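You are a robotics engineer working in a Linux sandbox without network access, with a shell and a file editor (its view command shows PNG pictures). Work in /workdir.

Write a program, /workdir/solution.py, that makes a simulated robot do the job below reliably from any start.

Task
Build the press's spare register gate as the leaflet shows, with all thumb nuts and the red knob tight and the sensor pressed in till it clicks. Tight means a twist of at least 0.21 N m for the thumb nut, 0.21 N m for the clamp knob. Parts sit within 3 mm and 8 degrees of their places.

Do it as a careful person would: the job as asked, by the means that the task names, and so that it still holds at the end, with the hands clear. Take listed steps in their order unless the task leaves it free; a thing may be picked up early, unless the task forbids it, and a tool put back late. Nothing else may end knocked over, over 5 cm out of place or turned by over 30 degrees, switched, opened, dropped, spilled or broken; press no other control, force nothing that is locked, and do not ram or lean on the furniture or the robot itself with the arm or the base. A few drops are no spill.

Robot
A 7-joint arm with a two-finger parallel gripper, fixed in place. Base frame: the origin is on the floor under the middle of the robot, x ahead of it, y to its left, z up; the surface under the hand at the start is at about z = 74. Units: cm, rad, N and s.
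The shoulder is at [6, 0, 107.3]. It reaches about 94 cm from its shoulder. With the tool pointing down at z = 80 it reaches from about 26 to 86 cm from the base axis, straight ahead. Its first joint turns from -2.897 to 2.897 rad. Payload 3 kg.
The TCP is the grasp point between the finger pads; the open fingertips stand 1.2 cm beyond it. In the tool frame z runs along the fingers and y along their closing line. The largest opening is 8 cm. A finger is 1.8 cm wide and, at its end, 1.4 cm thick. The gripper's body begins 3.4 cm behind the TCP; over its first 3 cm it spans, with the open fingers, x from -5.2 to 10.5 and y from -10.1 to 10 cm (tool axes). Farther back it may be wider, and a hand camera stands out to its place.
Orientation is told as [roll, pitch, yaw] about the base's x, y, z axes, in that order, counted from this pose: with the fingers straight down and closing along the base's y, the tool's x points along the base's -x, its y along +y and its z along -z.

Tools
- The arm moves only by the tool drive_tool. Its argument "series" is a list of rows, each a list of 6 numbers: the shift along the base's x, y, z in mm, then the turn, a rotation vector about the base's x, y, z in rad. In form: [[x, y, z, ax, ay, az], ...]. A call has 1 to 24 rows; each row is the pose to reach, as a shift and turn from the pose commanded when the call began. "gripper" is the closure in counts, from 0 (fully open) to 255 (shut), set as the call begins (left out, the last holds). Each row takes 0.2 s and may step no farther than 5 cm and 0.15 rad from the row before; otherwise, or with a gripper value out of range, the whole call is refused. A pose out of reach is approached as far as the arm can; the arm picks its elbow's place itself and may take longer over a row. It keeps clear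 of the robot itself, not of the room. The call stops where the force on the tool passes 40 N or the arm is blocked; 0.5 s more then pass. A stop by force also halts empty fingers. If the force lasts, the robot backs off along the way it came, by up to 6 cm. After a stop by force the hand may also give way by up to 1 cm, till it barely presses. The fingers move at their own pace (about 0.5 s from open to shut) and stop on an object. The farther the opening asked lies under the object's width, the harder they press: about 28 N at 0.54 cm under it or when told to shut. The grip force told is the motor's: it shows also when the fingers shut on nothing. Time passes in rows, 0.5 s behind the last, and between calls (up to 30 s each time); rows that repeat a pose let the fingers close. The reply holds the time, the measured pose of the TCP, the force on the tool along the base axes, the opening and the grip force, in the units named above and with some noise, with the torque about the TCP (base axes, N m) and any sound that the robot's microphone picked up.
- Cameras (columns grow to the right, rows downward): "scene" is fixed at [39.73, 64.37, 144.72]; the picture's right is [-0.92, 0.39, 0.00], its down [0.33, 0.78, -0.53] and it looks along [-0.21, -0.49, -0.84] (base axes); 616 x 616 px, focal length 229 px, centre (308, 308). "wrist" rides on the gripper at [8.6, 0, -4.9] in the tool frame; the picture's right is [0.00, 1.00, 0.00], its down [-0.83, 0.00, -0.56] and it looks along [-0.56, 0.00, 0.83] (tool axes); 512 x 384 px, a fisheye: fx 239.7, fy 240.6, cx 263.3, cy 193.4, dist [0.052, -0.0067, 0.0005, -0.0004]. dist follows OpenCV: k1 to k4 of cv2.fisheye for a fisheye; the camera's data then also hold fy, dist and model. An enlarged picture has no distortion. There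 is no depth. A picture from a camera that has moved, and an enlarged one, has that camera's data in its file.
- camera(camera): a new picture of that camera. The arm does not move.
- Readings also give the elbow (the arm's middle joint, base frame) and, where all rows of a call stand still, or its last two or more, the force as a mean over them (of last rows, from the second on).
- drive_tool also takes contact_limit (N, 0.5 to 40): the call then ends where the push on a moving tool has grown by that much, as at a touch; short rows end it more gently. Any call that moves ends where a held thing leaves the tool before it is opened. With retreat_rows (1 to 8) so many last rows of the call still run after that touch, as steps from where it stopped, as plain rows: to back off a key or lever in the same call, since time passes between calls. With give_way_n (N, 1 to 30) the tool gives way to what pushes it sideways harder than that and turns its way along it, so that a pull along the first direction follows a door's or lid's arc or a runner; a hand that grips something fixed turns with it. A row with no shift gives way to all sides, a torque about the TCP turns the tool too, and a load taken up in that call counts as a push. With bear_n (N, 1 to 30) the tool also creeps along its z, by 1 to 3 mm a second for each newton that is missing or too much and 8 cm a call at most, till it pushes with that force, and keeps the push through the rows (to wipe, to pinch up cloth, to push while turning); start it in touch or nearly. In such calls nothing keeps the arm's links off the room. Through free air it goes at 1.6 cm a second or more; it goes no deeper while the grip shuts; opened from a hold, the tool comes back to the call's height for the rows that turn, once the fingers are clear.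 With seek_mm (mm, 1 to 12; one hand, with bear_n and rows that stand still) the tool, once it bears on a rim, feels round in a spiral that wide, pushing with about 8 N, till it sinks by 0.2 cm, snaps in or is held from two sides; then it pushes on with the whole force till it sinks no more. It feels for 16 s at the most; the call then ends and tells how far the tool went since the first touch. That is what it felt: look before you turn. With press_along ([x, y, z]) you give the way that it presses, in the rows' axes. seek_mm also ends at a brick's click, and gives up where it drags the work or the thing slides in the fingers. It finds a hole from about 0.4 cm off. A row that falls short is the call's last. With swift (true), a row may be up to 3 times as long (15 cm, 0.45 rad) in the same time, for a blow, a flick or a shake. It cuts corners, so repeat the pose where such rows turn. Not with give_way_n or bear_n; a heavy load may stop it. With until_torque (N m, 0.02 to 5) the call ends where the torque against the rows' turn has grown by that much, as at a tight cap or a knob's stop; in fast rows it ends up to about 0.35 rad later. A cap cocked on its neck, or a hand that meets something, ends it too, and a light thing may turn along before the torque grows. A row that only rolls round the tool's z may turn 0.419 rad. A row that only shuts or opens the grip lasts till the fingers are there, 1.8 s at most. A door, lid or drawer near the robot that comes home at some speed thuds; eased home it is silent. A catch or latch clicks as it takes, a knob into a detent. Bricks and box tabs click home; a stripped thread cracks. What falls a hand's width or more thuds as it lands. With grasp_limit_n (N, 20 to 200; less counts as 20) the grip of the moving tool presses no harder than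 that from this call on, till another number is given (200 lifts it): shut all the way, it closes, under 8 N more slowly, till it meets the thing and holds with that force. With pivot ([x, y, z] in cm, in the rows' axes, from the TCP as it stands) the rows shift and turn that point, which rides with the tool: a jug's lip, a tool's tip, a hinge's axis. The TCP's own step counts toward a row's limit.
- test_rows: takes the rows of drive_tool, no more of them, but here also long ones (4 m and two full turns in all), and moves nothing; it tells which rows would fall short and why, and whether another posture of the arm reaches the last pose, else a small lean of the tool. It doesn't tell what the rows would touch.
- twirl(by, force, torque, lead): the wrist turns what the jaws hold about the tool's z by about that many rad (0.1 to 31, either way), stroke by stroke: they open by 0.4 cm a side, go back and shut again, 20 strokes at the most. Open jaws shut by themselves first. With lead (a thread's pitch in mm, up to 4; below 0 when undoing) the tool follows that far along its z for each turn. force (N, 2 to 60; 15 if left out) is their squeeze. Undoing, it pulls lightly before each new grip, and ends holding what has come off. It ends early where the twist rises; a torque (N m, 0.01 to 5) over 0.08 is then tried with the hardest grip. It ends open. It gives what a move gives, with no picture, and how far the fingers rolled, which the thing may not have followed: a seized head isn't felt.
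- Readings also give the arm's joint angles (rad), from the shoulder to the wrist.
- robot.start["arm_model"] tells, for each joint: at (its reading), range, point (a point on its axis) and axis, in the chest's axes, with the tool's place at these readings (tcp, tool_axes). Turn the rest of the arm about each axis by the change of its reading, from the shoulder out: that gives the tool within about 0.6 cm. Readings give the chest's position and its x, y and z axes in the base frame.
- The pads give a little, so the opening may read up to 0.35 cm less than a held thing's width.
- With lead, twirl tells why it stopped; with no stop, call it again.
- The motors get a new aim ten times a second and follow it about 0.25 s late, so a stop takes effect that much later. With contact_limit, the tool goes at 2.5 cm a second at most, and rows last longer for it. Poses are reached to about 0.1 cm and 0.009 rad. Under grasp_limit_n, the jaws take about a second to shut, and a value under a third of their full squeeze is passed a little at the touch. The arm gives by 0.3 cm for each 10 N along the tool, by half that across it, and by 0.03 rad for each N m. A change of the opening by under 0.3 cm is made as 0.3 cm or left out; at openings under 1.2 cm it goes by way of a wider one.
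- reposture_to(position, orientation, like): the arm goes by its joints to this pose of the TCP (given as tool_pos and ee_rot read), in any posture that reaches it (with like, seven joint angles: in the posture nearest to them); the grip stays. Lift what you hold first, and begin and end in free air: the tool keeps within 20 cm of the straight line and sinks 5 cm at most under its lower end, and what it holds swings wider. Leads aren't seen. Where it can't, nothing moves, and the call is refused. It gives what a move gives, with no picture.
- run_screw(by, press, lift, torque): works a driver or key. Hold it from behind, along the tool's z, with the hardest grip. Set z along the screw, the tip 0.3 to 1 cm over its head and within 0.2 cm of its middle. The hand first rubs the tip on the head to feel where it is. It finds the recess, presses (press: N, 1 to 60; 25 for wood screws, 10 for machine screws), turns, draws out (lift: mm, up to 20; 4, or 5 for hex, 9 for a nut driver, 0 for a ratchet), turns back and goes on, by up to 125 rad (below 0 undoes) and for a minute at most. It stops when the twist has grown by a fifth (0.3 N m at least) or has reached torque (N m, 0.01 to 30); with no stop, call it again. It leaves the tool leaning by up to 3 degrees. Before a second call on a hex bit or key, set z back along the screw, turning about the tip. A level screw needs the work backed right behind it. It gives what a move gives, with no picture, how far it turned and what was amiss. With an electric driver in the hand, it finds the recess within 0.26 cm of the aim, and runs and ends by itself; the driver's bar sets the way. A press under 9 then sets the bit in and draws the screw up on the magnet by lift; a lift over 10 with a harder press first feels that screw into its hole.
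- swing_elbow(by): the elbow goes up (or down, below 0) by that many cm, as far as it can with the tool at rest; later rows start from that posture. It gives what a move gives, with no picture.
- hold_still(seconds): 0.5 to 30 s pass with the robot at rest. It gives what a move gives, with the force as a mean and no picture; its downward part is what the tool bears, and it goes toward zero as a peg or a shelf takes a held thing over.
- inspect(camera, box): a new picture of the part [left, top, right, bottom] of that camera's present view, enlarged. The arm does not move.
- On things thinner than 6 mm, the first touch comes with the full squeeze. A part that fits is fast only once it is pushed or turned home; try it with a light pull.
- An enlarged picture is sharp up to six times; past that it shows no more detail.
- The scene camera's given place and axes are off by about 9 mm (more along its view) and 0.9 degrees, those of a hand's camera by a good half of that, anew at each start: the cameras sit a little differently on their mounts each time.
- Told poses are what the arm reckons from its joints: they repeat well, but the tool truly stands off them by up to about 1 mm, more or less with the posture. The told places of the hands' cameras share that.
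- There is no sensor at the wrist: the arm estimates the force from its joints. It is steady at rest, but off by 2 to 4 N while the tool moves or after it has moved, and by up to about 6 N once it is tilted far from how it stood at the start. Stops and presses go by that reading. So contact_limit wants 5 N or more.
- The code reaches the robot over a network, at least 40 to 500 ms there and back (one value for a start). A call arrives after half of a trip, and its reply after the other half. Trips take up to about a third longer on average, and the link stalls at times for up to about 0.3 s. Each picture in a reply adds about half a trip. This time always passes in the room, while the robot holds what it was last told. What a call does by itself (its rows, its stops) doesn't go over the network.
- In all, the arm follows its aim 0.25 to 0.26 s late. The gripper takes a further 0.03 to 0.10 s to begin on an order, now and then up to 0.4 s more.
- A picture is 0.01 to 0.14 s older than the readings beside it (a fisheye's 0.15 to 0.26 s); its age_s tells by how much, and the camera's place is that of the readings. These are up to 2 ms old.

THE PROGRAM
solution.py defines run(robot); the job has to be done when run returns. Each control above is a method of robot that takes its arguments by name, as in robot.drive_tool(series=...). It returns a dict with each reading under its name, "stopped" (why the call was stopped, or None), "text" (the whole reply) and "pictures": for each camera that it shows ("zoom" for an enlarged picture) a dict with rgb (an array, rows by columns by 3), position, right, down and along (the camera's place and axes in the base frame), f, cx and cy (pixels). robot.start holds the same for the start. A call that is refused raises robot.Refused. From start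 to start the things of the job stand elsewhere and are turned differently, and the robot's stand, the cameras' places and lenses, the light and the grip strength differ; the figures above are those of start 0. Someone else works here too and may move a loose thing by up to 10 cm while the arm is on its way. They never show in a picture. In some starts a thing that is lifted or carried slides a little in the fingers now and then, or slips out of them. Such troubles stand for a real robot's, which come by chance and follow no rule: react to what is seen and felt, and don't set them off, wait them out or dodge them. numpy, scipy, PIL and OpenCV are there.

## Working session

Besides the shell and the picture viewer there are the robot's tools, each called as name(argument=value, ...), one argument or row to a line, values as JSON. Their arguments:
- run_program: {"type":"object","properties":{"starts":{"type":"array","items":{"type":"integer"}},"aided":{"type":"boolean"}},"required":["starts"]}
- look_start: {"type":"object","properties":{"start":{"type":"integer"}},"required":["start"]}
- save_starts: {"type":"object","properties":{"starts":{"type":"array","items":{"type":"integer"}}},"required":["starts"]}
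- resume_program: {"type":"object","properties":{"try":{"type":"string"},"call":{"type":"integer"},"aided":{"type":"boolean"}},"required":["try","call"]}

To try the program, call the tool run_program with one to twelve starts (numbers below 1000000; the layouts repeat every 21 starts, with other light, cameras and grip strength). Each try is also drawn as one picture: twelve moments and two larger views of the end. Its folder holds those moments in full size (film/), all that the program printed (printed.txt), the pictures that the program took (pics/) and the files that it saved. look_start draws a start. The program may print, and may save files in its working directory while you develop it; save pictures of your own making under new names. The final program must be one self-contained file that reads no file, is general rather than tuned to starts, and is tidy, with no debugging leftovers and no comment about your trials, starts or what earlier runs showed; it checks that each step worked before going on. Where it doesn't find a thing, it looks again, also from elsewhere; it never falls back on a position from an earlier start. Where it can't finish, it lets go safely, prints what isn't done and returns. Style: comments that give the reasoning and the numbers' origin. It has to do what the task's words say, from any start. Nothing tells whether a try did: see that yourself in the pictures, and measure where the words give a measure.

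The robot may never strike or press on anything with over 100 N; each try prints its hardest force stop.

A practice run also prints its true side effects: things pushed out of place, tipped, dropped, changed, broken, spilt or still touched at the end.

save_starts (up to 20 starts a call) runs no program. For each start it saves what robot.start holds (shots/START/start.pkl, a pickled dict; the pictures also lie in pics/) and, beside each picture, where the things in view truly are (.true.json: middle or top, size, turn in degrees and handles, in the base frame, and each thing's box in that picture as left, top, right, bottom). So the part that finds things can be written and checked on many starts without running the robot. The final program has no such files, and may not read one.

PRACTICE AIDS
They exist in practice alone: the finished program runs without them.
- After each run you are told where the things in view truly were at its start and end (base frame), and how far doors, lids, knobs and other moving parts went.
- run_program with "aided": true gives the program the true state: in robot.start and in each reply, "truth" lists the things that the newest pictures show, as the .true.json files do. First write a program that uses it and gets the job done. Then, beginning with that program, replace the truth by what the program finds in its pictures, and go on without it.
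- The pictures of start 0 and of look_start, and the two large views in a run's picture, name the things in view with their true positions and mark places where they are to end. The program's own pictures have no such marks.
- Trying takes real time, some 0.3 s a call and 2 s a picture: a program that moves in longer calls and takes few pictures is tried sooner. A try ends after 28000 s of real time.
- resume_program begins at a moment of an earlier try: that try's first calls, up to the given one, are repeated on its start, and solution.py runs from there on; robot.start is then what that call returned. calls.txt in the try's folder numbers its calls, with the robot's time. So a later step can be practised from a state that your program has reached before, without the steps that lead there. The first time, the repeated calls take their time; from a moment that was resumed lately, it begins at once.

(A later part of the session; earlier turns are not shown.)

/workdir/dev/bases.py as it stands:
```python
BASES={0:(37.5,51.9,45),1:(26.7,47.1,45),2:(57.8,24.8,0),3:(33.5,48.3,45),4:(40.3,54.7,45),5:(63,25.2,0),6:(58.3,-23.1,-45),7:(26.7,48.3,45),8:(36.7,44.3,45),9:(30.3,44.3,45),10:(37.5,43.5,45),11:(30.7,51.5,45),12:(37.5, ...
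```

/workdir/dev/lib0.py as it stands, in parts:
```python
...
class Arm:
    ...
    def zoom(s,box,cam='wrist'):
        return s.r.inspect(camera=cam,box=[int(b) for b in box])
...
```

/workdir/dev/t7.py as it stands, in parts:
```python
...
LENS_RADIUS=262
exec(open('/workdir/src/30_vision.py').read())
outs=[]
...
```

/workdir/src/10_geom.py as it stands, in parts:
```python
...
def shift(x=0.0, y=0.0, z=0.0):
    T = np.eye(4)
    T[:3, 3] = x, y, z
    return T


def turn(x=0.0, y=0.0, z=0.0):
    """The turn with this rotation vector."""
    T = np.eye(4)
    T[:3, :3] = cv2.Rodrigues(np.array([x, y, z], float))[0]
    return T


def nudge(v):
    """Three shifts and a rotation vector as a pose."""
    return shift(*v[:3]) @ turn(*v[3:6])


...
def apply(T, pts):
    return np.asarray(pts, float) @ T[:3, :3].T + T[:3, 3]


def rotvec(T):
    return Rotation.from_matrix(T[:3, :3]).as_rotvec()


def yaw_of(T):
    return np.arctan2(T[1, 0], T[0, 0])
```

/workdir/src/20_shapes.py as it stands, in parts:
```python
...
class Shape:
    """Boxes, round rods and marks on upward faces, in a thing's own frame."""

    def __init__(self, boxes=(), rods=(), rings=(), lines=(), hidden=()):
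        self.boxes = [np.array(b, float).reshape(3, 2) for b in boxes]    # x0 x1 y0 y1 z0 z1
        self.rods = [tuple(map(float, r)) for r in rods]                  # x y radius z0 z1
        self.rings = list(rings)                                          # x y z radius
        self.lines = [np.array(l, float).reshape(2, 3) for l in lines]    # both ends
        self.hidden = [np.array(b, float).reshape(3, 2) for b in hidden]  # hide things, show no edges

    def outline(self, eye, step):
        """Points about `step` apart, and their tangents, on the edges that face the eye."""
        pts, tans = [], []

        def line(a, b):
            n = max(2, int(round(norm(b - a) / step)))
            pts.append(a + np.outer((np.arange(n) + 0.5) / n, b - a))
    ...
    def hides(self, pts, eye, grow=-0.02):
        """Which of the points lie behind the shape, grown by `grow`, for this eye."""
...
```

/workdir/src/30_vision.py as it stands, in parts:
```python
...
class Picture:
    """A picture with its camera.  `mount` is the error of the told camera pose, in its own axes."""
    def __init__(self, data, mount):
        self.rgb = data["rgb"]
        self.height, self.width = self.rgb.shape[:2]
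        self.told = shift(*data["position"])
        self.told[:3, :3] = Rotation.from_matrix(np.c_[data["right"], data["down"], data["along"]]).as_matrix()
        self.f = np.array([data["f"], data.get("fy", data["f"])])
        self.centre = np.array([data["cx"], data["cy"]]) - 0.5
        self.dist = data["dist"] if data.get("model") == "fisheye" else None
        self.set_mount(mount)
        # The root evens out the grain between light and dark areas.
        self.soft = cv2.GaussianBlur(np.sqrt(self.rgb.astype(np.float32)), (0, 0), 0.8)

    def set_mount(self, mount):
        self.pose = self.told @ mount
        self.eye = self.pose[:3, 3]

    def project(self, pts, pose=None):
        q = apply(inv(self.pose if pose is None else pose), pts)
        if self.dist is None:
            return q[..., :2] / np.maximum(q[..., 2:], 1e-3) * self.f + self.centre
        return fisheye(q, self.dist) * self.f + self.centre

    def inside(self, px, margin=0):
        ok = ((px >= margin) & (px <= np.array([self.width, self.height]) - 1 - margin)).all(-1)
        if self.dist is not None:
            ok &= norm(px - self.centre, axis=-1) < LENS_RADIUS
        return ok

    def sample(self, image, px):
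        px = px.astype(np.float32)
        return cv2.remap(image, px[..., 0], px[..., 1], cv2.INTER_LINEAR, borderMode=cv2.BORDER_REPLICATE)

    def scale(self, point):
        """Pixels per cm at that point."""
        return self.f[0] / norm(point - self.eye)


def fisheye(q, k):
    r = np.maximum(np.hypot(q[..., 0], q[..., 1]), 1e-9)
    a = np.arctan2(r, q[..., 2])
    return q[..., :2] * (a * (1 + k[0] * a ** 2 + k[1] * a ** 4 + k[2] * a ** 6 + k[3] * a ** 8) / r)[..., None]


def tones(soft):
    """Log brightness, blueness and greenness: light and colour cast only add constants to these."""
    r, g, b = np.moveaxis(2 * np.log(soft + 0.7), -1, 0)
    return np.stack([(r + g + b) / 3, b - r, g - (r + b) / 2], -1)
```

View /workdir/view/a.png

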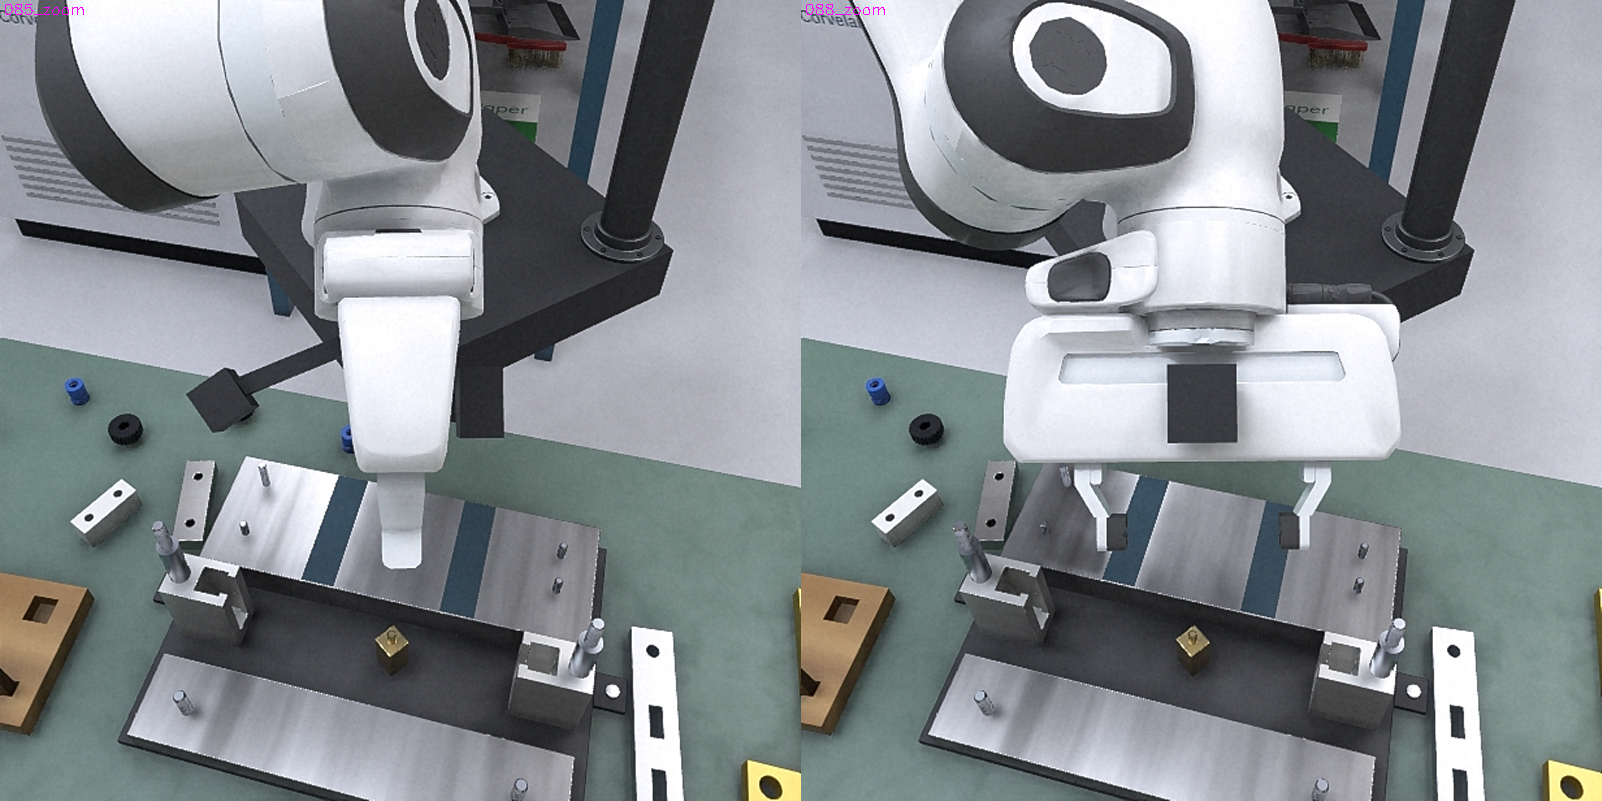

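```bash
cd /workdir
cat > src/00_head.py <<'E'
"""Builds the press's spare register gate as its leaflet shows.

Lengths are in cm, angles in rad, forces in N.
"""
import itertools

import cv2
import numpy as np
from scipy.optimize import least_squares
from scipy.spatial.transform import Rotation

BENCH = 74.0                      # the bench top as the task gives it; refined from the gate's base
LENS_RADIUS = 262                 # px; farther from its centre the fisheye picture is black
E
cat > src/25_models.py <<'E'


# ---------------------------------------------------------------- the things of the job
# All sizes were measured by fitting these outlines to enlarged pictures from several sides.
# The gate's frame: origin on the bench midway between the towers, x from the feed table
# (front) to the rear table, y to the left.
SIDES = (1, -1)


def span(side, a, b):
    return sorted((side * a, side * b))


def tower_top(s):
    """The T-shaped opening: a 1.8 cm pocket for the block and a 1.3 cm slot for the shafts."""
    half = [(0.65, 9.5), (0.65, 10.0), (0.9, 10.0), (0.9, 11.8)]
    path = [(x, s * y, 7.2) for x, y in half] + [(-x, s * y, 7.2) for x, y in half[::-1]]
    return list(zip(path, path[1:]))


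BASE = Shape(
    boxes=[(-12.5, 9.1, -15, 15, 0, 0.6), (-12.5, -3.1, -14, 14, 0.6, 3.6), (3.5, 9.1, -14, 14, 0.6, 2.0)]
    + [(-1.5, 1.5, *span(s, 9.5, 14), 0.6, 7.2) for s in SIDES],
    rods=[(-10.3, -11.4, 0.3, 3.6, 6.3), (-5.9, -11.4, 0.28, 3.6, 5.0),
          (-9.5, 11.4, 0.28, 3.6, 4.9), (-6.7, 11.4, 0.28, 3.6, 4.9)]
    + [r for s in SIDES for r in ((6.7, s * 10.8, 0.3, 2.0, 4.6), (0, s * 13.1, 0.7, 7.2, 10.9),
                                  (0, s * 13.1, 0.3, 10.9, 13.3))],
    lines=[((-12.5, y, 3.6), (-3.1, y, 3.6)) for y in (-6.2, -3.8, 3.8, 6.2)] + tower_top(1) + tower_top(-1),
    hidden=[(-2.9, -0.5, *span(s, 15, 17.4), 0, 0.75) for s in SIDES])
E
python3 - <<'E'
import re
s=open('/workdir/src/30_vision.py').read()
s=s.replace('''(0, 0), 0.8)

    def set_mount''','''(0, 0), 0.8)
        self.grain = np.median(norm(self.soft[::3, 1:] - self.soft[::3, :-1], axis=2))
        self.hand = []                  # (shape, pose) of the fingers and of what they held
        self.maps = {}

    def set_mount''')
s+='''

# ---------------------------------------------------------------- fitting outlines to edges
def visible_outline(pic, shape, pose, blockers, step):
    """The outline's points and tangents (own frame) that this picture can show."""
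    pts, tans = shape.outline(apply(inv(pose), pic.eye), step)
    world = apply(pose, pts)
    keep = pic.inside(pic.project(world), 4) & (apply(inv(pic.pose), world)[:, 2] > 1)
    for other, at in list(blockers) + pic.hand:
        if other is not shape or norm(at[:3, 3] - pose[:3, 3]) > 1.5:
            back = inv(at)
            keep[keep] = ~other.hides(apply(back, world[keep]), apply(back, pic.eye), other.slack)
    return pts[keep], tans[keep]


def normals(pic, pose, pts, tans):
    px = pic.project(apply(pose, pts))
    along = pic.project(apply(pose, pts + 0.01 * tans)) - px
    along /= norm(along, axis=1, keepdims=True) + 1e-9
    return px, along, np.c_[-along[:, 1], along[:, 0]]


def nearest_edges(pic, px, along, across, window):
    """For each point, the offset (px) and weight of the best edge across the outline."""
    pitch = max(0.5, window / 16)
    steps = np.arange(-window - 2 * pitch, window + 2.01 * pitch, pitch)
    rays = px[:, None] + across[:, None] * steps[:, None]
    profile = sum(pic.sample(pic.soft, rays + k * along[:, None]) for k in (-3, -1, 1, 3)) / 4
    slope = norm(profile[:, 2:] - profile[:, :-2], axis=2) / (2 * pitch)
    a, b, c, steps = slope[:, :-2], slope[:, 1:-1], slope[:, 2:], steps[2:-2]
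    peak = (b >= a) & (b > c) & (b > max(0.12, 1.5 * pic.grain))
    merit = np.where(peak, np.minimum(b, 0.8) * np.exp(-1.4 * (steps / window) ** 2), 0)
    k = merit.argmax(1)
    a, b, c = (v[np.arange(len(k)), k] for v in (a, b, c))
    offset = steps[k] + 0.5 * pitch * (a - c) / np.minimum(a - 2 * b + c, -1e-6)
    return offset, np.where(merit.max(1) > 0, np.minimum(b / 0.6, 1), 0)


def fit(shape, pose, pics, sigma, windows, blockers=(), axes=None):
    """Moves a shape till its outline lies on the pictures' edges.

    sigma is the doubt in the given pose: shifts and turns about the shape's middle in `axes`
    (the robot's if None).  windows are the search widths in cm, one for each round.
    Returns the pose and the share of the outline that lies on an edge.
    """
    frame = np.eye(4) if axes is None else axes.copy()
    frame[:3, 3] = apply(pose, shape.middle)
    local = inv(frame) @ pose
    sigma = np.maximum(sigma, 1e-5)
    x, support = np.zeros(6), 0.0
    for width in windows:
        now = frame @ nudge(x) @ local
        rows = []
        for pic in pics:
            scale = pic.scale(frame[:3, 3])
            pts, tans = visible_outline(pic, shape, now, blockers, max(4 / scale, shape.size / 150))
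            if len(pts) < 6:
                continue
            px, along, across = normals(pic, now, pts, tans)
            window = max(2.5, width * scale)
            offset, weight = nearest_edges(pic, px, along, across, window)
            slopes = [((pic.project(apply(frame @ nudge(x + d) @ local, pts)) - px) * across).sum(1) / 1e-4
                      for d in 1e-4 * np.eye(6)]
            # An edge is placed to about half a pixel, and never better than its bevel of 0.15 mm.
            noise = np.hypot(0.5, 0.015 * scale)
            rows.append(np.c_[np.array(slopes).T / noise, offset / noise, weight,
                              np.full(len(pts), max(1.2, window / noise / 3))])
        if not rows:
            return pose, 0.0
        rows = np.vstack(rows)
        J, offset, weight, spread = rows[:, :6], rows[:, 6], rows[:, 7], rows[:, 8]
        step = np.zeros(6)
        for _ in range(6):
            # Neighbours on one edge err alike, so ten of them count as one measurement.
            w = 0.1 * weight / (1 + ((offset - J @ step) / spread) ** 2) ** 2
            step = np.linalg.solve(J.T @ (J * w[:, None]) + np.diag(sigma ** -2.0), J.T @ (w * offset) - x / sigma ** 2)
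        x = x + step
        support = np.mean(np.minimum(2 * weight, 1) * (np.abs(offset - J @ step) < 2.5))
    return frame @ nudge(x) @ local, support


def edge_maps(pic, shrink):
    """Edge strength for eight directions in the picture made smaller, spread by a pixel."""
    if shrink not in pic.maps:
        small = cv2.resize(pic.soft, None, fx=1 / shrink, fy=1 / shrink, interpolation=cv2.INTER_AREA)
        gx, gy = (cv2.Sobel(small, -1, *d, scale=1 / 8) for d in ((1, 0), (0, 1)))
        power = [norm(gx * np.cos(a) + gy * np.sin(a), axis=2) for a in np.arange(8) * np.pi / 8]
        clear = [np.tanh(np.maximum(power[k] - 1.5 * power[(k + 4) % 8] - 0.05, 0) / 0.4) for k in range(8)]
        pic.maps[shrink] = np.array([cv2.GaussianBlur(c, (0, 0), 0.6) for c in clear], np.float32)
    return pic.maps[shrink]


def search(shape, poses, pic, reach, blockers=(), cell=0.12):
    """Slides the outline of each pose over the picture, up to `reach` cm; the best come first."""
    middle = apply(poses[0], shape.middle)
    scale = pic.scale(middle)
    shrink = max(1, int(round(scale * cell)))
    r = int(np.ceil(reach * scale / shrink))
    maps = np.pad(edge_maps(pic, shrink), ((0, 0), (r + 1, r + 1), (r + 1, r + 1)))
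    found = []
    for pose in poses:
        pts, tans = visible_outline(pic, shape, pose, blockers, shape.size / 22)
        if len(pts) < 12:
            continue
        px, _, across = normals(pic, pose, pts, tans)
        way = np.round(np.arctan2(across[:, 1], across[:, 0]) / (np.pi / 8)).astype(int) % 8
        at = np.round((px + 0.5) / shrink - 0.5).astype(int) + 1
        votes = sum(maps[k, v:v + 2 * r + 1, u:u + 2 * r + 1] for k, (u, v) in zip(way, at))
        v, u = np.unravel_index(votes.argmax(), votes.shape)
        moved = pic.ground(pic.project(apply(pose, shape.middle)) + shrink * np.array([u - r, v - r]),
                           apply(pose, shape.middle)[2])
        found.append((votes[v, u] / (len(pts) + 10), shift(*(moved - apply(pose, shape.middle))) @ pose))
    return sorted(found, key=lambda f: -f[0])
'''
s=s.replace('''    def scale(self''','''    def ground(self, px, height):
        """Where the ray through a pixel meets that height."""
        xy = (np.asarray(px, float) - self.centre) / self.f
        if self.dist is not None:
            xy = cv2.fisheye.undistortPoints(xy.reshape(1, 1, 2), np.eye(3), np.array(self.dist)).ravel()
        ray = self.pose[:3, :3] @ (*xy, 1)
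        return self.eye + ray * (height - self.eye[2]) / min(ray[2], -1e-3)

    def scale(self''')
open('/workdir/src/30_vision.py','w').write(s)
s=open('/workdir/src/20_shapes.py').read()
s=s.replace("lines=(), hidden=()):","lines=(), hidden=(), slack=-0.02):")
s=s.replace('''show no edges
''','''show no edges
        self.slack = slack                                                # margin when it hides others
        self.solids = np.array(self.boxes + self.hidden
                               + [[(x - r, x + r), (y - r, y + r), (z0, z1)] for x, y, r, z0, z1 in self.rods])
        self.low, self.high = self.solids[:, :, 0].min(0), self.solids[:, :, 1].max(0)
        self.middle = (self.low + self.high) / 2
        self.size = norm(self.high - self.low)
''')
open('/workdir/src/20_shapes.py','w').write(s)
E
cat > src/35_calib.py <<'E'


# ---------------------------------------------------------------- the base and the camera's mount
FLAT = np.array([1, 1, 0.05, 0.002, 0.002, 0.1])      # doubt in the pose of a thing that lies on a known top


def spot_base(pic):
    """Rough poses of the base from the two blue belts on its feed table, the likeliest first."""
    cell = 0.5
    xs, ys = (np.arange(c - 60, c + 60, cell) for c in pic.eye[:2])
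    px = pic.project(np.stack(np.broadcast_arrays(xs[None], ys[:, None], BENCH + 3.6), -1))
    seen = pic.inside(px)
    top = tones(pic.sample(pic.soft, px))[..., 1:]
    blue, green = np.moveaxis(np.where(seen[..., None], top, np.median(top[seen], 0)).astype(np.float32), -1, 0)
    k = np.arange(-32, 33) * cell
    found = []
    for yaw in np.radians(np.arange(0, 360, 6)):
        x = k[None] * np.cos(yaw) + k[:, None] * np.sin(yaw) - 7.8
        y = np.abs(k[:, None] * np.cos(yaw) - k[None] * np.sin(yaw))
        grey = (x > -12.3) & (x < 6) & (y < np.where(x < -3.3, 12, 8))
        belt = grey & (x < -3.1) & (y > 3.8) & (y < 6.2)
        share = belt.sum() / grey.sum()
        mean = (grey / grey.sum()).astype(np.float32)
        contrast = cv2.filter2D(blue, -1, (belt / belt.sum() - mean).astype(np.float32))
        spread = sum(cv2.filter2D(c * c, -1, mean) - cv2.filter2D(c, -1, mean) ** 2 for c in (blue, green))
        match = contrast * np.sqrt(share / (1 - share) / (np.maximum(spread, 0) + 0.03 ** 2))
        i, j = np.unravel_index(match.argmax(), match.shape)
        found.append((match[i, j], shift(xs[j], ys[i], BENCH) @ turn(z=yaw) @ shift(x=7.8)))
    found.sort(key=lambda f: -f[0])
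    fits = [fit(BASE, pose, [pic], FLAT, (1.0, 0.7, 0.5, 0.3)) for match, pose in found[:8] if match > 0.5]
    return sorted(fits, key=lambda f: -f[1])


def calibrate(pics, base):
    """The error of the camera's mount, and the base's pose, from pictures with the hand turned differently.

    The base stands still, so whatever makes it seem to move from picture to picture is the mount's error.
    """
    views = []
    for pic in pics:
        tries = search(BASE, [base @ turn(z=a) for a in np.radians((-3, -1.5, 0, 1.5, 3))], pic, 3.0, cell=0.2)
        fits = [fit(BASE, pose, [pic], np.array([1, 1, 1, 0.02, 0.02, 0.03]), (0.6, 0.4, 0.3, 0.2, 0.1, 0.1))
                for _, pose in tries[:2]]
        pose, support = max(fits, key=lambda f: f[1], default=(None, 0))
        if support > 0.5:
            pts = visible_outline(pic, BASE, pose, (), 1.5)[0]
            views.append((pic, pts, pic.project(apply(pose, pts))))
    if len(views) < len(pics) - 1:
        return None

    def misfit(x):
        mount, pose = nudge(x[:6]), base @ nudge(x[6:])
        out = [(pic.project(apply(pose, pts), pic.told @ mount) - px).ravel() * 3 / np.sqrt(len(pts))
               for pic, pts, px in views]
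        # The mount's stated error, a level base, and the bench's height to the arm's accuracy.
        return np.concatenate(out + [x[:3] / 0.6, x[3:6] / 0.012, x[9:11] / 0.002, [(pose[2, 3] - BENCH) / ZS]])

    best = least_squares(misfit, np.zeros(12), x_scale=[1, 1, 1, 0.03, 0.03, 0.03] * 2)
    return nudge(best.x[:6]), base @ nudge(best.x[6:]), np.sqrt(2 * best.cost / len(views)) / 3
E
cat > dev/dv.py <<'E'
import json, glob, sys, time, pickle, os
from PIL import Image
for f in sorted(glob.glob('/workdir/src/[0-8]*.py')): exec(compile(open(f).read(),f,'exec'))
np.set_printoptions(suppress=True,linewidth=200,precision=3)
def load(f):
    d=json.load(open(f[:-4]+'.json')); d['rgb']=np.array(Image.open(f).convert('RGB')); return d
def overlay(p,items,sc=1,step=0.1,col=(255,0,255)):
    im=cv2.resize(p.rgb,None,fx=sc,fy=sc,interpolation=cv2.INTER_CUBIC)
    for sh,T in items:
        P,_=sh.outline(apply(inv(T),p.eye),max(step,2.5/sc/p.scale(apply(T,sh.middle))))
        for u in (p.project(apply(T,P))+.5)*sc-.5:
            if 0<=u[0]<im.shape[1]-1 and 0<=u[1]<im.shape[0]-1: im[int(round(u[1])),int(round(u[0]))]=col
    return im
def sheet(ims,cols,f='/workdir/view/a.png'):
    H=max(i.shape[0] for i in ims);W=max(i.shape[1] for i in ims)
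    ims=[np.pad(i,((0,H-i.shape[0]),(0,W-i.shape[1]),(0,0))) for i in ims]
    while len(ims)%cols: ims.append(ims[0]*0)
    Image.fromarray(np.vstack([np.hstack(ims[r:r+cols]) for r in range(0,len(ims),cols)])).save(f)
E
cat > dev/t8.py <<'E'
from dv import *
import dv
from bases import BASES
out={}
for s in range(10):
    fs=sorted(glob.glob(f'../runs/008_start{s}/pics/*zoom.png'))
    t=time.time()
    r=spot_base(Picture(load(f'../runs/008_start{s}/pics/000_wrist.png'),np.eye(4)))
    print(s,[(round(f[1],2),f[0][:2,3].round(1),round(np.degrees(yaw_of(f[0])))) for f in r[:1]+r[-1:]],round(time.time()-t,1))
    x,y,a=BASES[s]; B=shift(x,y,74)@turn(0,0,np.radians(a))
    pics=[Picture(load(f),np.eye(4)) for f in fs[:6]]
    for dv.ZS in (10,0.1):
        t=time.time();M,P,e=calibrate(pics,B)
        print('   ',M[:3,3],rotvec(M),P[:3,3],rotvec(P),round(e,2),round(time.time()-t,1),round(pics[0].grain,3))
    out[s]=M,P
pickle.dump(out,open('cal008.pkl','wb'))
E
cd dev; python3 t8.py
```

```text
0 [(np.float64(0.88), array([37.6, 51.9]), 45), (np.float64(0.34), array([25.4, 41.4]), -143)] 0.9
    [-0.386 -0.405  0.437] [ 0.001  0.005 -0.004] [37.274 51.367 73.965] [-0.     0.001  0.789] 0.37 0.9 0.064
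    [-0.386 -0.403  0.431] [ 0.001  0.005 -0.004] [37.274 51.367 73.972] [-0.     0.001  0.789] 0.37 0.9 0.064
1 [(np.float64(0.73), array([26.4, 47.2]), 45), (np.float64(0.31), array([16.5, 35.5]), -128)] 0.9
    [ 0.205  0.054 -0.38 ] [-0.004  0.001 -0.007] [26.355 47.624 73.804] [0.    0.001 0.796] 1.51 0.9 0.084
    [ 0.208  0.063 -0.416] [-0.004  0.001 -0.007] [26.355 47.625 73.844] [0.    0.001 0.796] 1.53 0.9 0.084
2 [(np.float64(0.85), array([57.5, 24.8]), 0), (np.float64(0.26), array([42.2, 25.7]), 174)] 0.9
    [-0.033  0.259 -0.294] [ 0.001  0.002 -0.008] [57.705 24.976 73.922] [0.    0.    0.002] 0.34 0.9 0.049
    [-0.033  0.262 -0.308] [ 0.001  0.002 -0.008] [57.705 24.976 73.938] [0.    0.    0.002] 0.35 0.9 0.049
3 [(np.float64(0.78), array([33.5, 48.2]), 45), (np.float64(0.33), array([22.9, 36.4]), -128)] 0.9
    [-0.148 -0.483  0.297] [-0.004 -0.002 -0.006] [33.529 47.615 73.905] [-0.001 -0.     0.793] 0.57 1.0 0.073
    [-0.148 -0.478  0.281] [-0.005 -0.002 -0.006] [33.529 47.616 73.923] [-0.001 -0.     0.793] 0.58 0.9 0.073
4 [(np.float64(0.84), array([40.1, 54.5]), 45), (np.float64(0.28), array([27.3, 45.1]), -151)] 0.9
    [0.22  0.462 0.067] [ 0.003 -0.003 -0.002] [40.59  54.659 73.909] [-0.     0.001  0.787] 0.3 0.9 0.082
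    [0.224 0.468 0.05 ] [ 0.003 -0.003 -0.001] [40.59  54.66  73.929] [-0.     0.001  0.787] 0.32 0.8 0.082
5 [(np.float64(0.86), array([62.7, 25.1]), 0), (np.float64(0.35), array([47.2, 25.7]), 176)] 0.9
    [-0.309 -0.094 -0.734] [ 0.007  0.001 -0.009] [62.382 25.139 73.818] [-0.004  0.     0.011] 1.15 1.0 0.07
    [-0.31  -0.085 -0.766] [ 0.006  0.002 -0.009] [62.382 25.141 73.855] [-0.003  0.     0.012] 1.17 0.9 0.07
6 [(np.float64(0.65), array([ 57.9, -23.1]), -46), (np.float64(0.31), array([ 57.1, -24.7]), -59)] 0.9
    [-0.008 -0.037  0.917] [ 0.006 -0.006  0.004] [ 58.098 -23.019  74.019] [ 0.     0.001 -0.794] 1.36 0.9 0.059
    [-0.007 -0.038  0.92 ] [ 0.006 -0.006  0.004] [ 58.098 -23.019  74.015] [ 0.     0.001 -0.794] 1.36 0.9 0.059
7 [(np.float64(0.87), array([26.5, 48. ]), 45), (np.float64(0.28), array([28.6, 47. ]), 30)] 0.9
    [-0.057  0.138 -0.18 ] [ 0.003 -0.006 -0.009] [26.571 47.72  73.952] [0.    0.001 0.788] 0.36 0.9 0.083
    [-0.057  0.141 -0.188] [ 0.003 -0.006 -0.009] [26.571 47.721 73.961] [0.    0.001 0.788] 0.36 0.9 0.083
8 [(np.float64(0.9), array([36.4, 43.9]), 45), (np.float64(0.43), array([26. , 31.9]), -128)] 0.9
    [-0.307  0.457  0.222] [-0.001  0.008  0.002] [36.991 44.262 73.93 ] [0.    0.    0.786] 0.35 0.9 0.052
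    [-0.306  0.46   0.21 ] [-0.001  0.008  0.002] [36.991 44.263 73.944] [0.    0.    0.786] 0.36 0.9 0.052
9 [(np.float64(0.63), array([30.5, 44.1]), 45), (np.float64(0.28), array([29.4, 46.8]), 60)] 0.9
    [ 0.465  0.079 -0.442] [ 0.    -0.007  0.008] [30.188 44.273 73.463] [0.004 0.003 0.773] 2.56 0.9 0.079
    [ 0.476  0.103 -0.537] [-0.    -0.008  0.009] [30.186 44.278 73.572] [0.004 0.003 0.772] 2.64 0.9 0.079
```

```bash
cd /workdir && ls && wc -l src/*.py dev/*.py && cat src/00_head.py src/10_geom.py src/20_shapes.py src/25_models.py
```

```text
dev
pics
runs
shots
solution.py
src
start0
view
   13 src/00_head.py
   49 src/10_geom.py
   88 src/20_shapes.py
   29 src/25_models.py
  177 src/30_vision.py
   59 src/35_calib.py
    1 dev/bases.py
   18 dev/dv.py
   40 dev/lib0.py
   15 dev/m.py
   14 dev/mont.py
   43 dev/t1.py
   25 dev/t2.py
   12 dev/t3.py
   30 dev/t4.py
   32 dev/t5.py
   21 dev/t6.py
   19 dev/t7.py
   16 dev/t8.py
    7 dev/truths.py
  708 total
"""Builds the press's spare register gate as its leaflet shows.

Lengths are in cm, angles in rad, forces in N.
"""
import itertools

import cv2
import numpy as np
from scipy.optimize import least_squares
from scipy.spatial.transform import Rotation

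BENCH = 74.0                      # the bench top as the task gives it; refined from the gate's base
LENS_RADIUS = 262                 # px; farther from its centre the fisheye picture is black


# ---------------------------------------------------------------- poses (4 x 4, cm)
norm = np.linalg.norm


def unit(v):
    return np.asarray(v, float) / norm(v)


def wrap(a, period=2 * np.pi):
    return (a + period / 2) % period - period / 2


def shift(x=0.0, y=0.0, z=0.0):
    T = np.eye(4)
    T[:3, 3] = x, y, z
    return T


def turn(x=0.0, y=0.0, z=0.0):
    """The turn with this rotation vector."""
    T = np.eye(4)
    T[:3, :3] = cv2.Rodrigues(np.array([x, y, z], float))[0]
    return T


def nudge(v):
    """Three shifts and a rotation vector as a pose."""
    return shift(*v[:3]) @ turn(*v[3:6])


def inv(T):
    out = np.eye(4)
    out[:3, :3] = T[:3, :3].T
    out[:3, 3] = -T[:3, :3].T @ T[:3, 3]
    return out


def apply(T, pts):
    return np.asarray(pts, float) @ T[:3, :3].T + T[:3, 3]


def rotvec(T):
    return Rotation.from_matrix(T[:3, :3]).as_rotvec()


def yaw_of(T):
    return np.arctan2(T[1, 0], T[0, 0])


# ---------------------------------------------------------------- shapes and their outlines
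class Shape:
    """Boxes, round rods and marks on upward faces, in a thing's own frame."""

    def __init__(self, boxes=(), rods=(), rings=(), lines=(), hidden=(), slack=-0.02):
        self.boxes = [np.array(b, float).reshape(3, 2) for b in boxes]    # x0 x1 y0 y1 z0 z1
        self.rods = [tuple(map(float, r)) for r in rods]                  # x y radius z0 z1
        self.rings = list(rings)                                          # x y z radius
        self.lines = [np.array(l, float).reshape(2, 3) for l in lines]    # both ends
        self.hidden = [np.array(b, float).reshape(3, 2) for b in hidden]  # hide things, show no edges
        self.slack = slack                                                # margin when it hides others
        self.solids = np.array(self.boxes + self.hidden
                               + [[(x - r, x + r), (y - r, y + r), (z0, z1)] for x, y, r, z0, z1 in self.rods])
        self.low, self.high = self.solids[:, :, 0].min(0), self.solids[:, :, 1].max(0)
        self.middle = (self.low + self.high) / 2
        self.size = norm(self.high - self.low)

    def outline(self, eye, step):
        """Points about `step` apart, and their tangents, on the edges that face the eye."""
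        pts, tans = [], []

        def line(a, b):
            n = max(2, int(round(norm(b - a) / step)))
            pts.append(a + np.outer((np.arange(n) + 0.5) / n, b - a))
            tans.append(np.tile(unit(b - a), (n, 1)))

        def ring(x, y, z, r, whole):
            n = max(10, int(round(2 * np.pi * r / step)))
            a = (np.arange(n) + 0.5) * 2 * np.pi / n
            c, s = np.cos(a), np.sin(a)
            keep = np.full(n, True) if whole else (eye[0] - x) * c + (eye[1] - y) * s > r
            pts.append(np.c_[x + r * c, y + r * s, np.full(n, z)][keep])
            tans.append(np.c_[-s, c, 0 * c][keep])

        for box in self.boxes:
            for k in range(3):
                i, j = (k + 1) % 3, (k + 2) % 3
                for si in (0, 1):
                    for sj in (0, 1):
                        if (eye[i] > box[i, si]) == si or (eye[j] > box[j, sj]) == sj:
                            a, b = np.zeros(3), np.zeros(3)
                            a[i] = b[i] = box[i, si]
                            a[j] = b[j] = box[j, sj]
                            a[k], b[k] = box[k]
                            line(a, b)
        for x, y, r, z0, z1 in self.rods:
            ring(x, y, z1, r, eye[2] > z1)
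            ring(x, y, z0, r, eye[2] < z0)
            away = np.hypot(eye[0] - x, eye[1] - y)
            if away > 1.05 * r:
                for side in (-1, 1):
                    a = np.arctan2(eye[1] - y, eye[0] - x) + side * np.arccos(r / away)
                    line(np.array([x + r * np.cos(a), y + r * np.sin(a), z0]),
                         np.array([x + r * np.cos(a), y + r * np.sin(a), z1]))
        for x, y, z, r in self.rings:
            if eye[2] > z:
                ring(x, y, z, r, True)
        for a, b in self.lines:
            if eye[2] > min(a[2], b[2]):
                line(a, b)
        pts, tans = np.vstack(pts), np.vstack(tans)
        seen = ~self.hides(pts, eye)
        return pts[seen], tans[seen]

    def hides(self, pts, eye, grow=-0.02):
        """Which of the points lie behind the shape, grown by `grow`, for this eye."""
        d = eye - pts
        d = np.where(np.abs(d) < 1e-9, 1e-9, d)
        hit = np.zeros(len(pts), bool)
        for box in self.boxes + self.hidden:
            t0, t1 = (box[:, 0] - grow - pts) / d, (box[:, 1] + grow - pts) / d
            hit |= np.maximum(np.minimum(t0, t1).max(1), 0) < np.minimum(np.maximum(t0, t1).min(1), 1)
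        a = (d[:, :2] ** 2).sum(1)
        for x, y, r, z0, z1 in self.rods:
            o = pts[:, :2] - (x, y)
            mid = -(o * d[:, :2]).sum(1) / a
            half = np.sqrt(np.maximum(mid ** 2 - ((o ** 2).sum(1) - (r + grow) ** 2) / a, 0))
            t0, t1 = (z0 - grow - pts[:, 2]) / d[:, 2], (z1 + grow - pts[:, 2]) / d[:, 2]
            hit |= (np.maximum(np.maximum(mid - half, np.minimum(t0, t1)), 0)
                    < np.minimum(np.minimum(mid + half, np.maximum(t0, t1)), 1))
        return hit


def rectangle(x0, x1, y0, y1, z):
    c = [(x0, y0, z), (x1, y0, z), (x1, y1, z), (x0, y1, z)]
    return [(c[k], c[(k + 1) % 4]) for k in range(4)]


# ---------------------------------------------------------------- the things of the job
# All sizes were measured by fitting these outlines to enlarged pictures from several sides.
# The gate's frame: origin on the bench midway between the towers, x from the feed table
# (front) to the rear table, y to the left.
SIDES = (1, -1)


def span(side, a, b):
    return sorted((side * a, side * b))


def tower_top(s):
    """The T-shaped opening: a 1.8 cm pocket for the block and a 1.3 cm slot for the shafts."""
    half = [(0.65, 9.5), (0.65, 10.0), (0.9, 10.0), (0.9, 11.8)]
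    path = [(x, s * y, 7.2) for x, y in half] + [(-x, s * y, 7.2) for x, y in half[::-1]]
    return list(zip(path, path[1:]))


BASE = Shape(
    boxes=[(-12.5, 9.1, -15, 15, 0, 0.6), (-12.5, -3.1, -14, 14, 0.6, 3.6), (3.5, 9.1, -14, 14, 0.6, 2.0)]
    + [(-1.5, 1.5, *span(s, 9.5, 14), 0.6, 7.2) for s in SIDES],
    rods=[(-10.3, -11.4, 0.3, 3.6, 6.3), (-5.9, -11.4, 0.28, 3.6, 5.0),
          (-9.5, 11.4, 0.28, 3.6, 4.9), (-6.7, 11.4, 0.28, 3.6, 4.9)]
    + [r for s in SIDES for r in ((6.7, s * 10.8, 0.3, 2.0, 4.6), (0, s * 13.1, 0.7, 7.2, 10.9),
                                  (0, s * 13.1, 0.3, 10.9, 13.3))],
    lines=[((-12.5, y, 3.6), (-3.1, y, 3.6)) for y in (-6.2, -3.8, 3.8, 6.2)] + tower_top(1) + tower_top(-1),
    hidden=[(-2.9, -0.5, *span(s, 15, 17.4), 0, 0.75) for s in SIDES])
```

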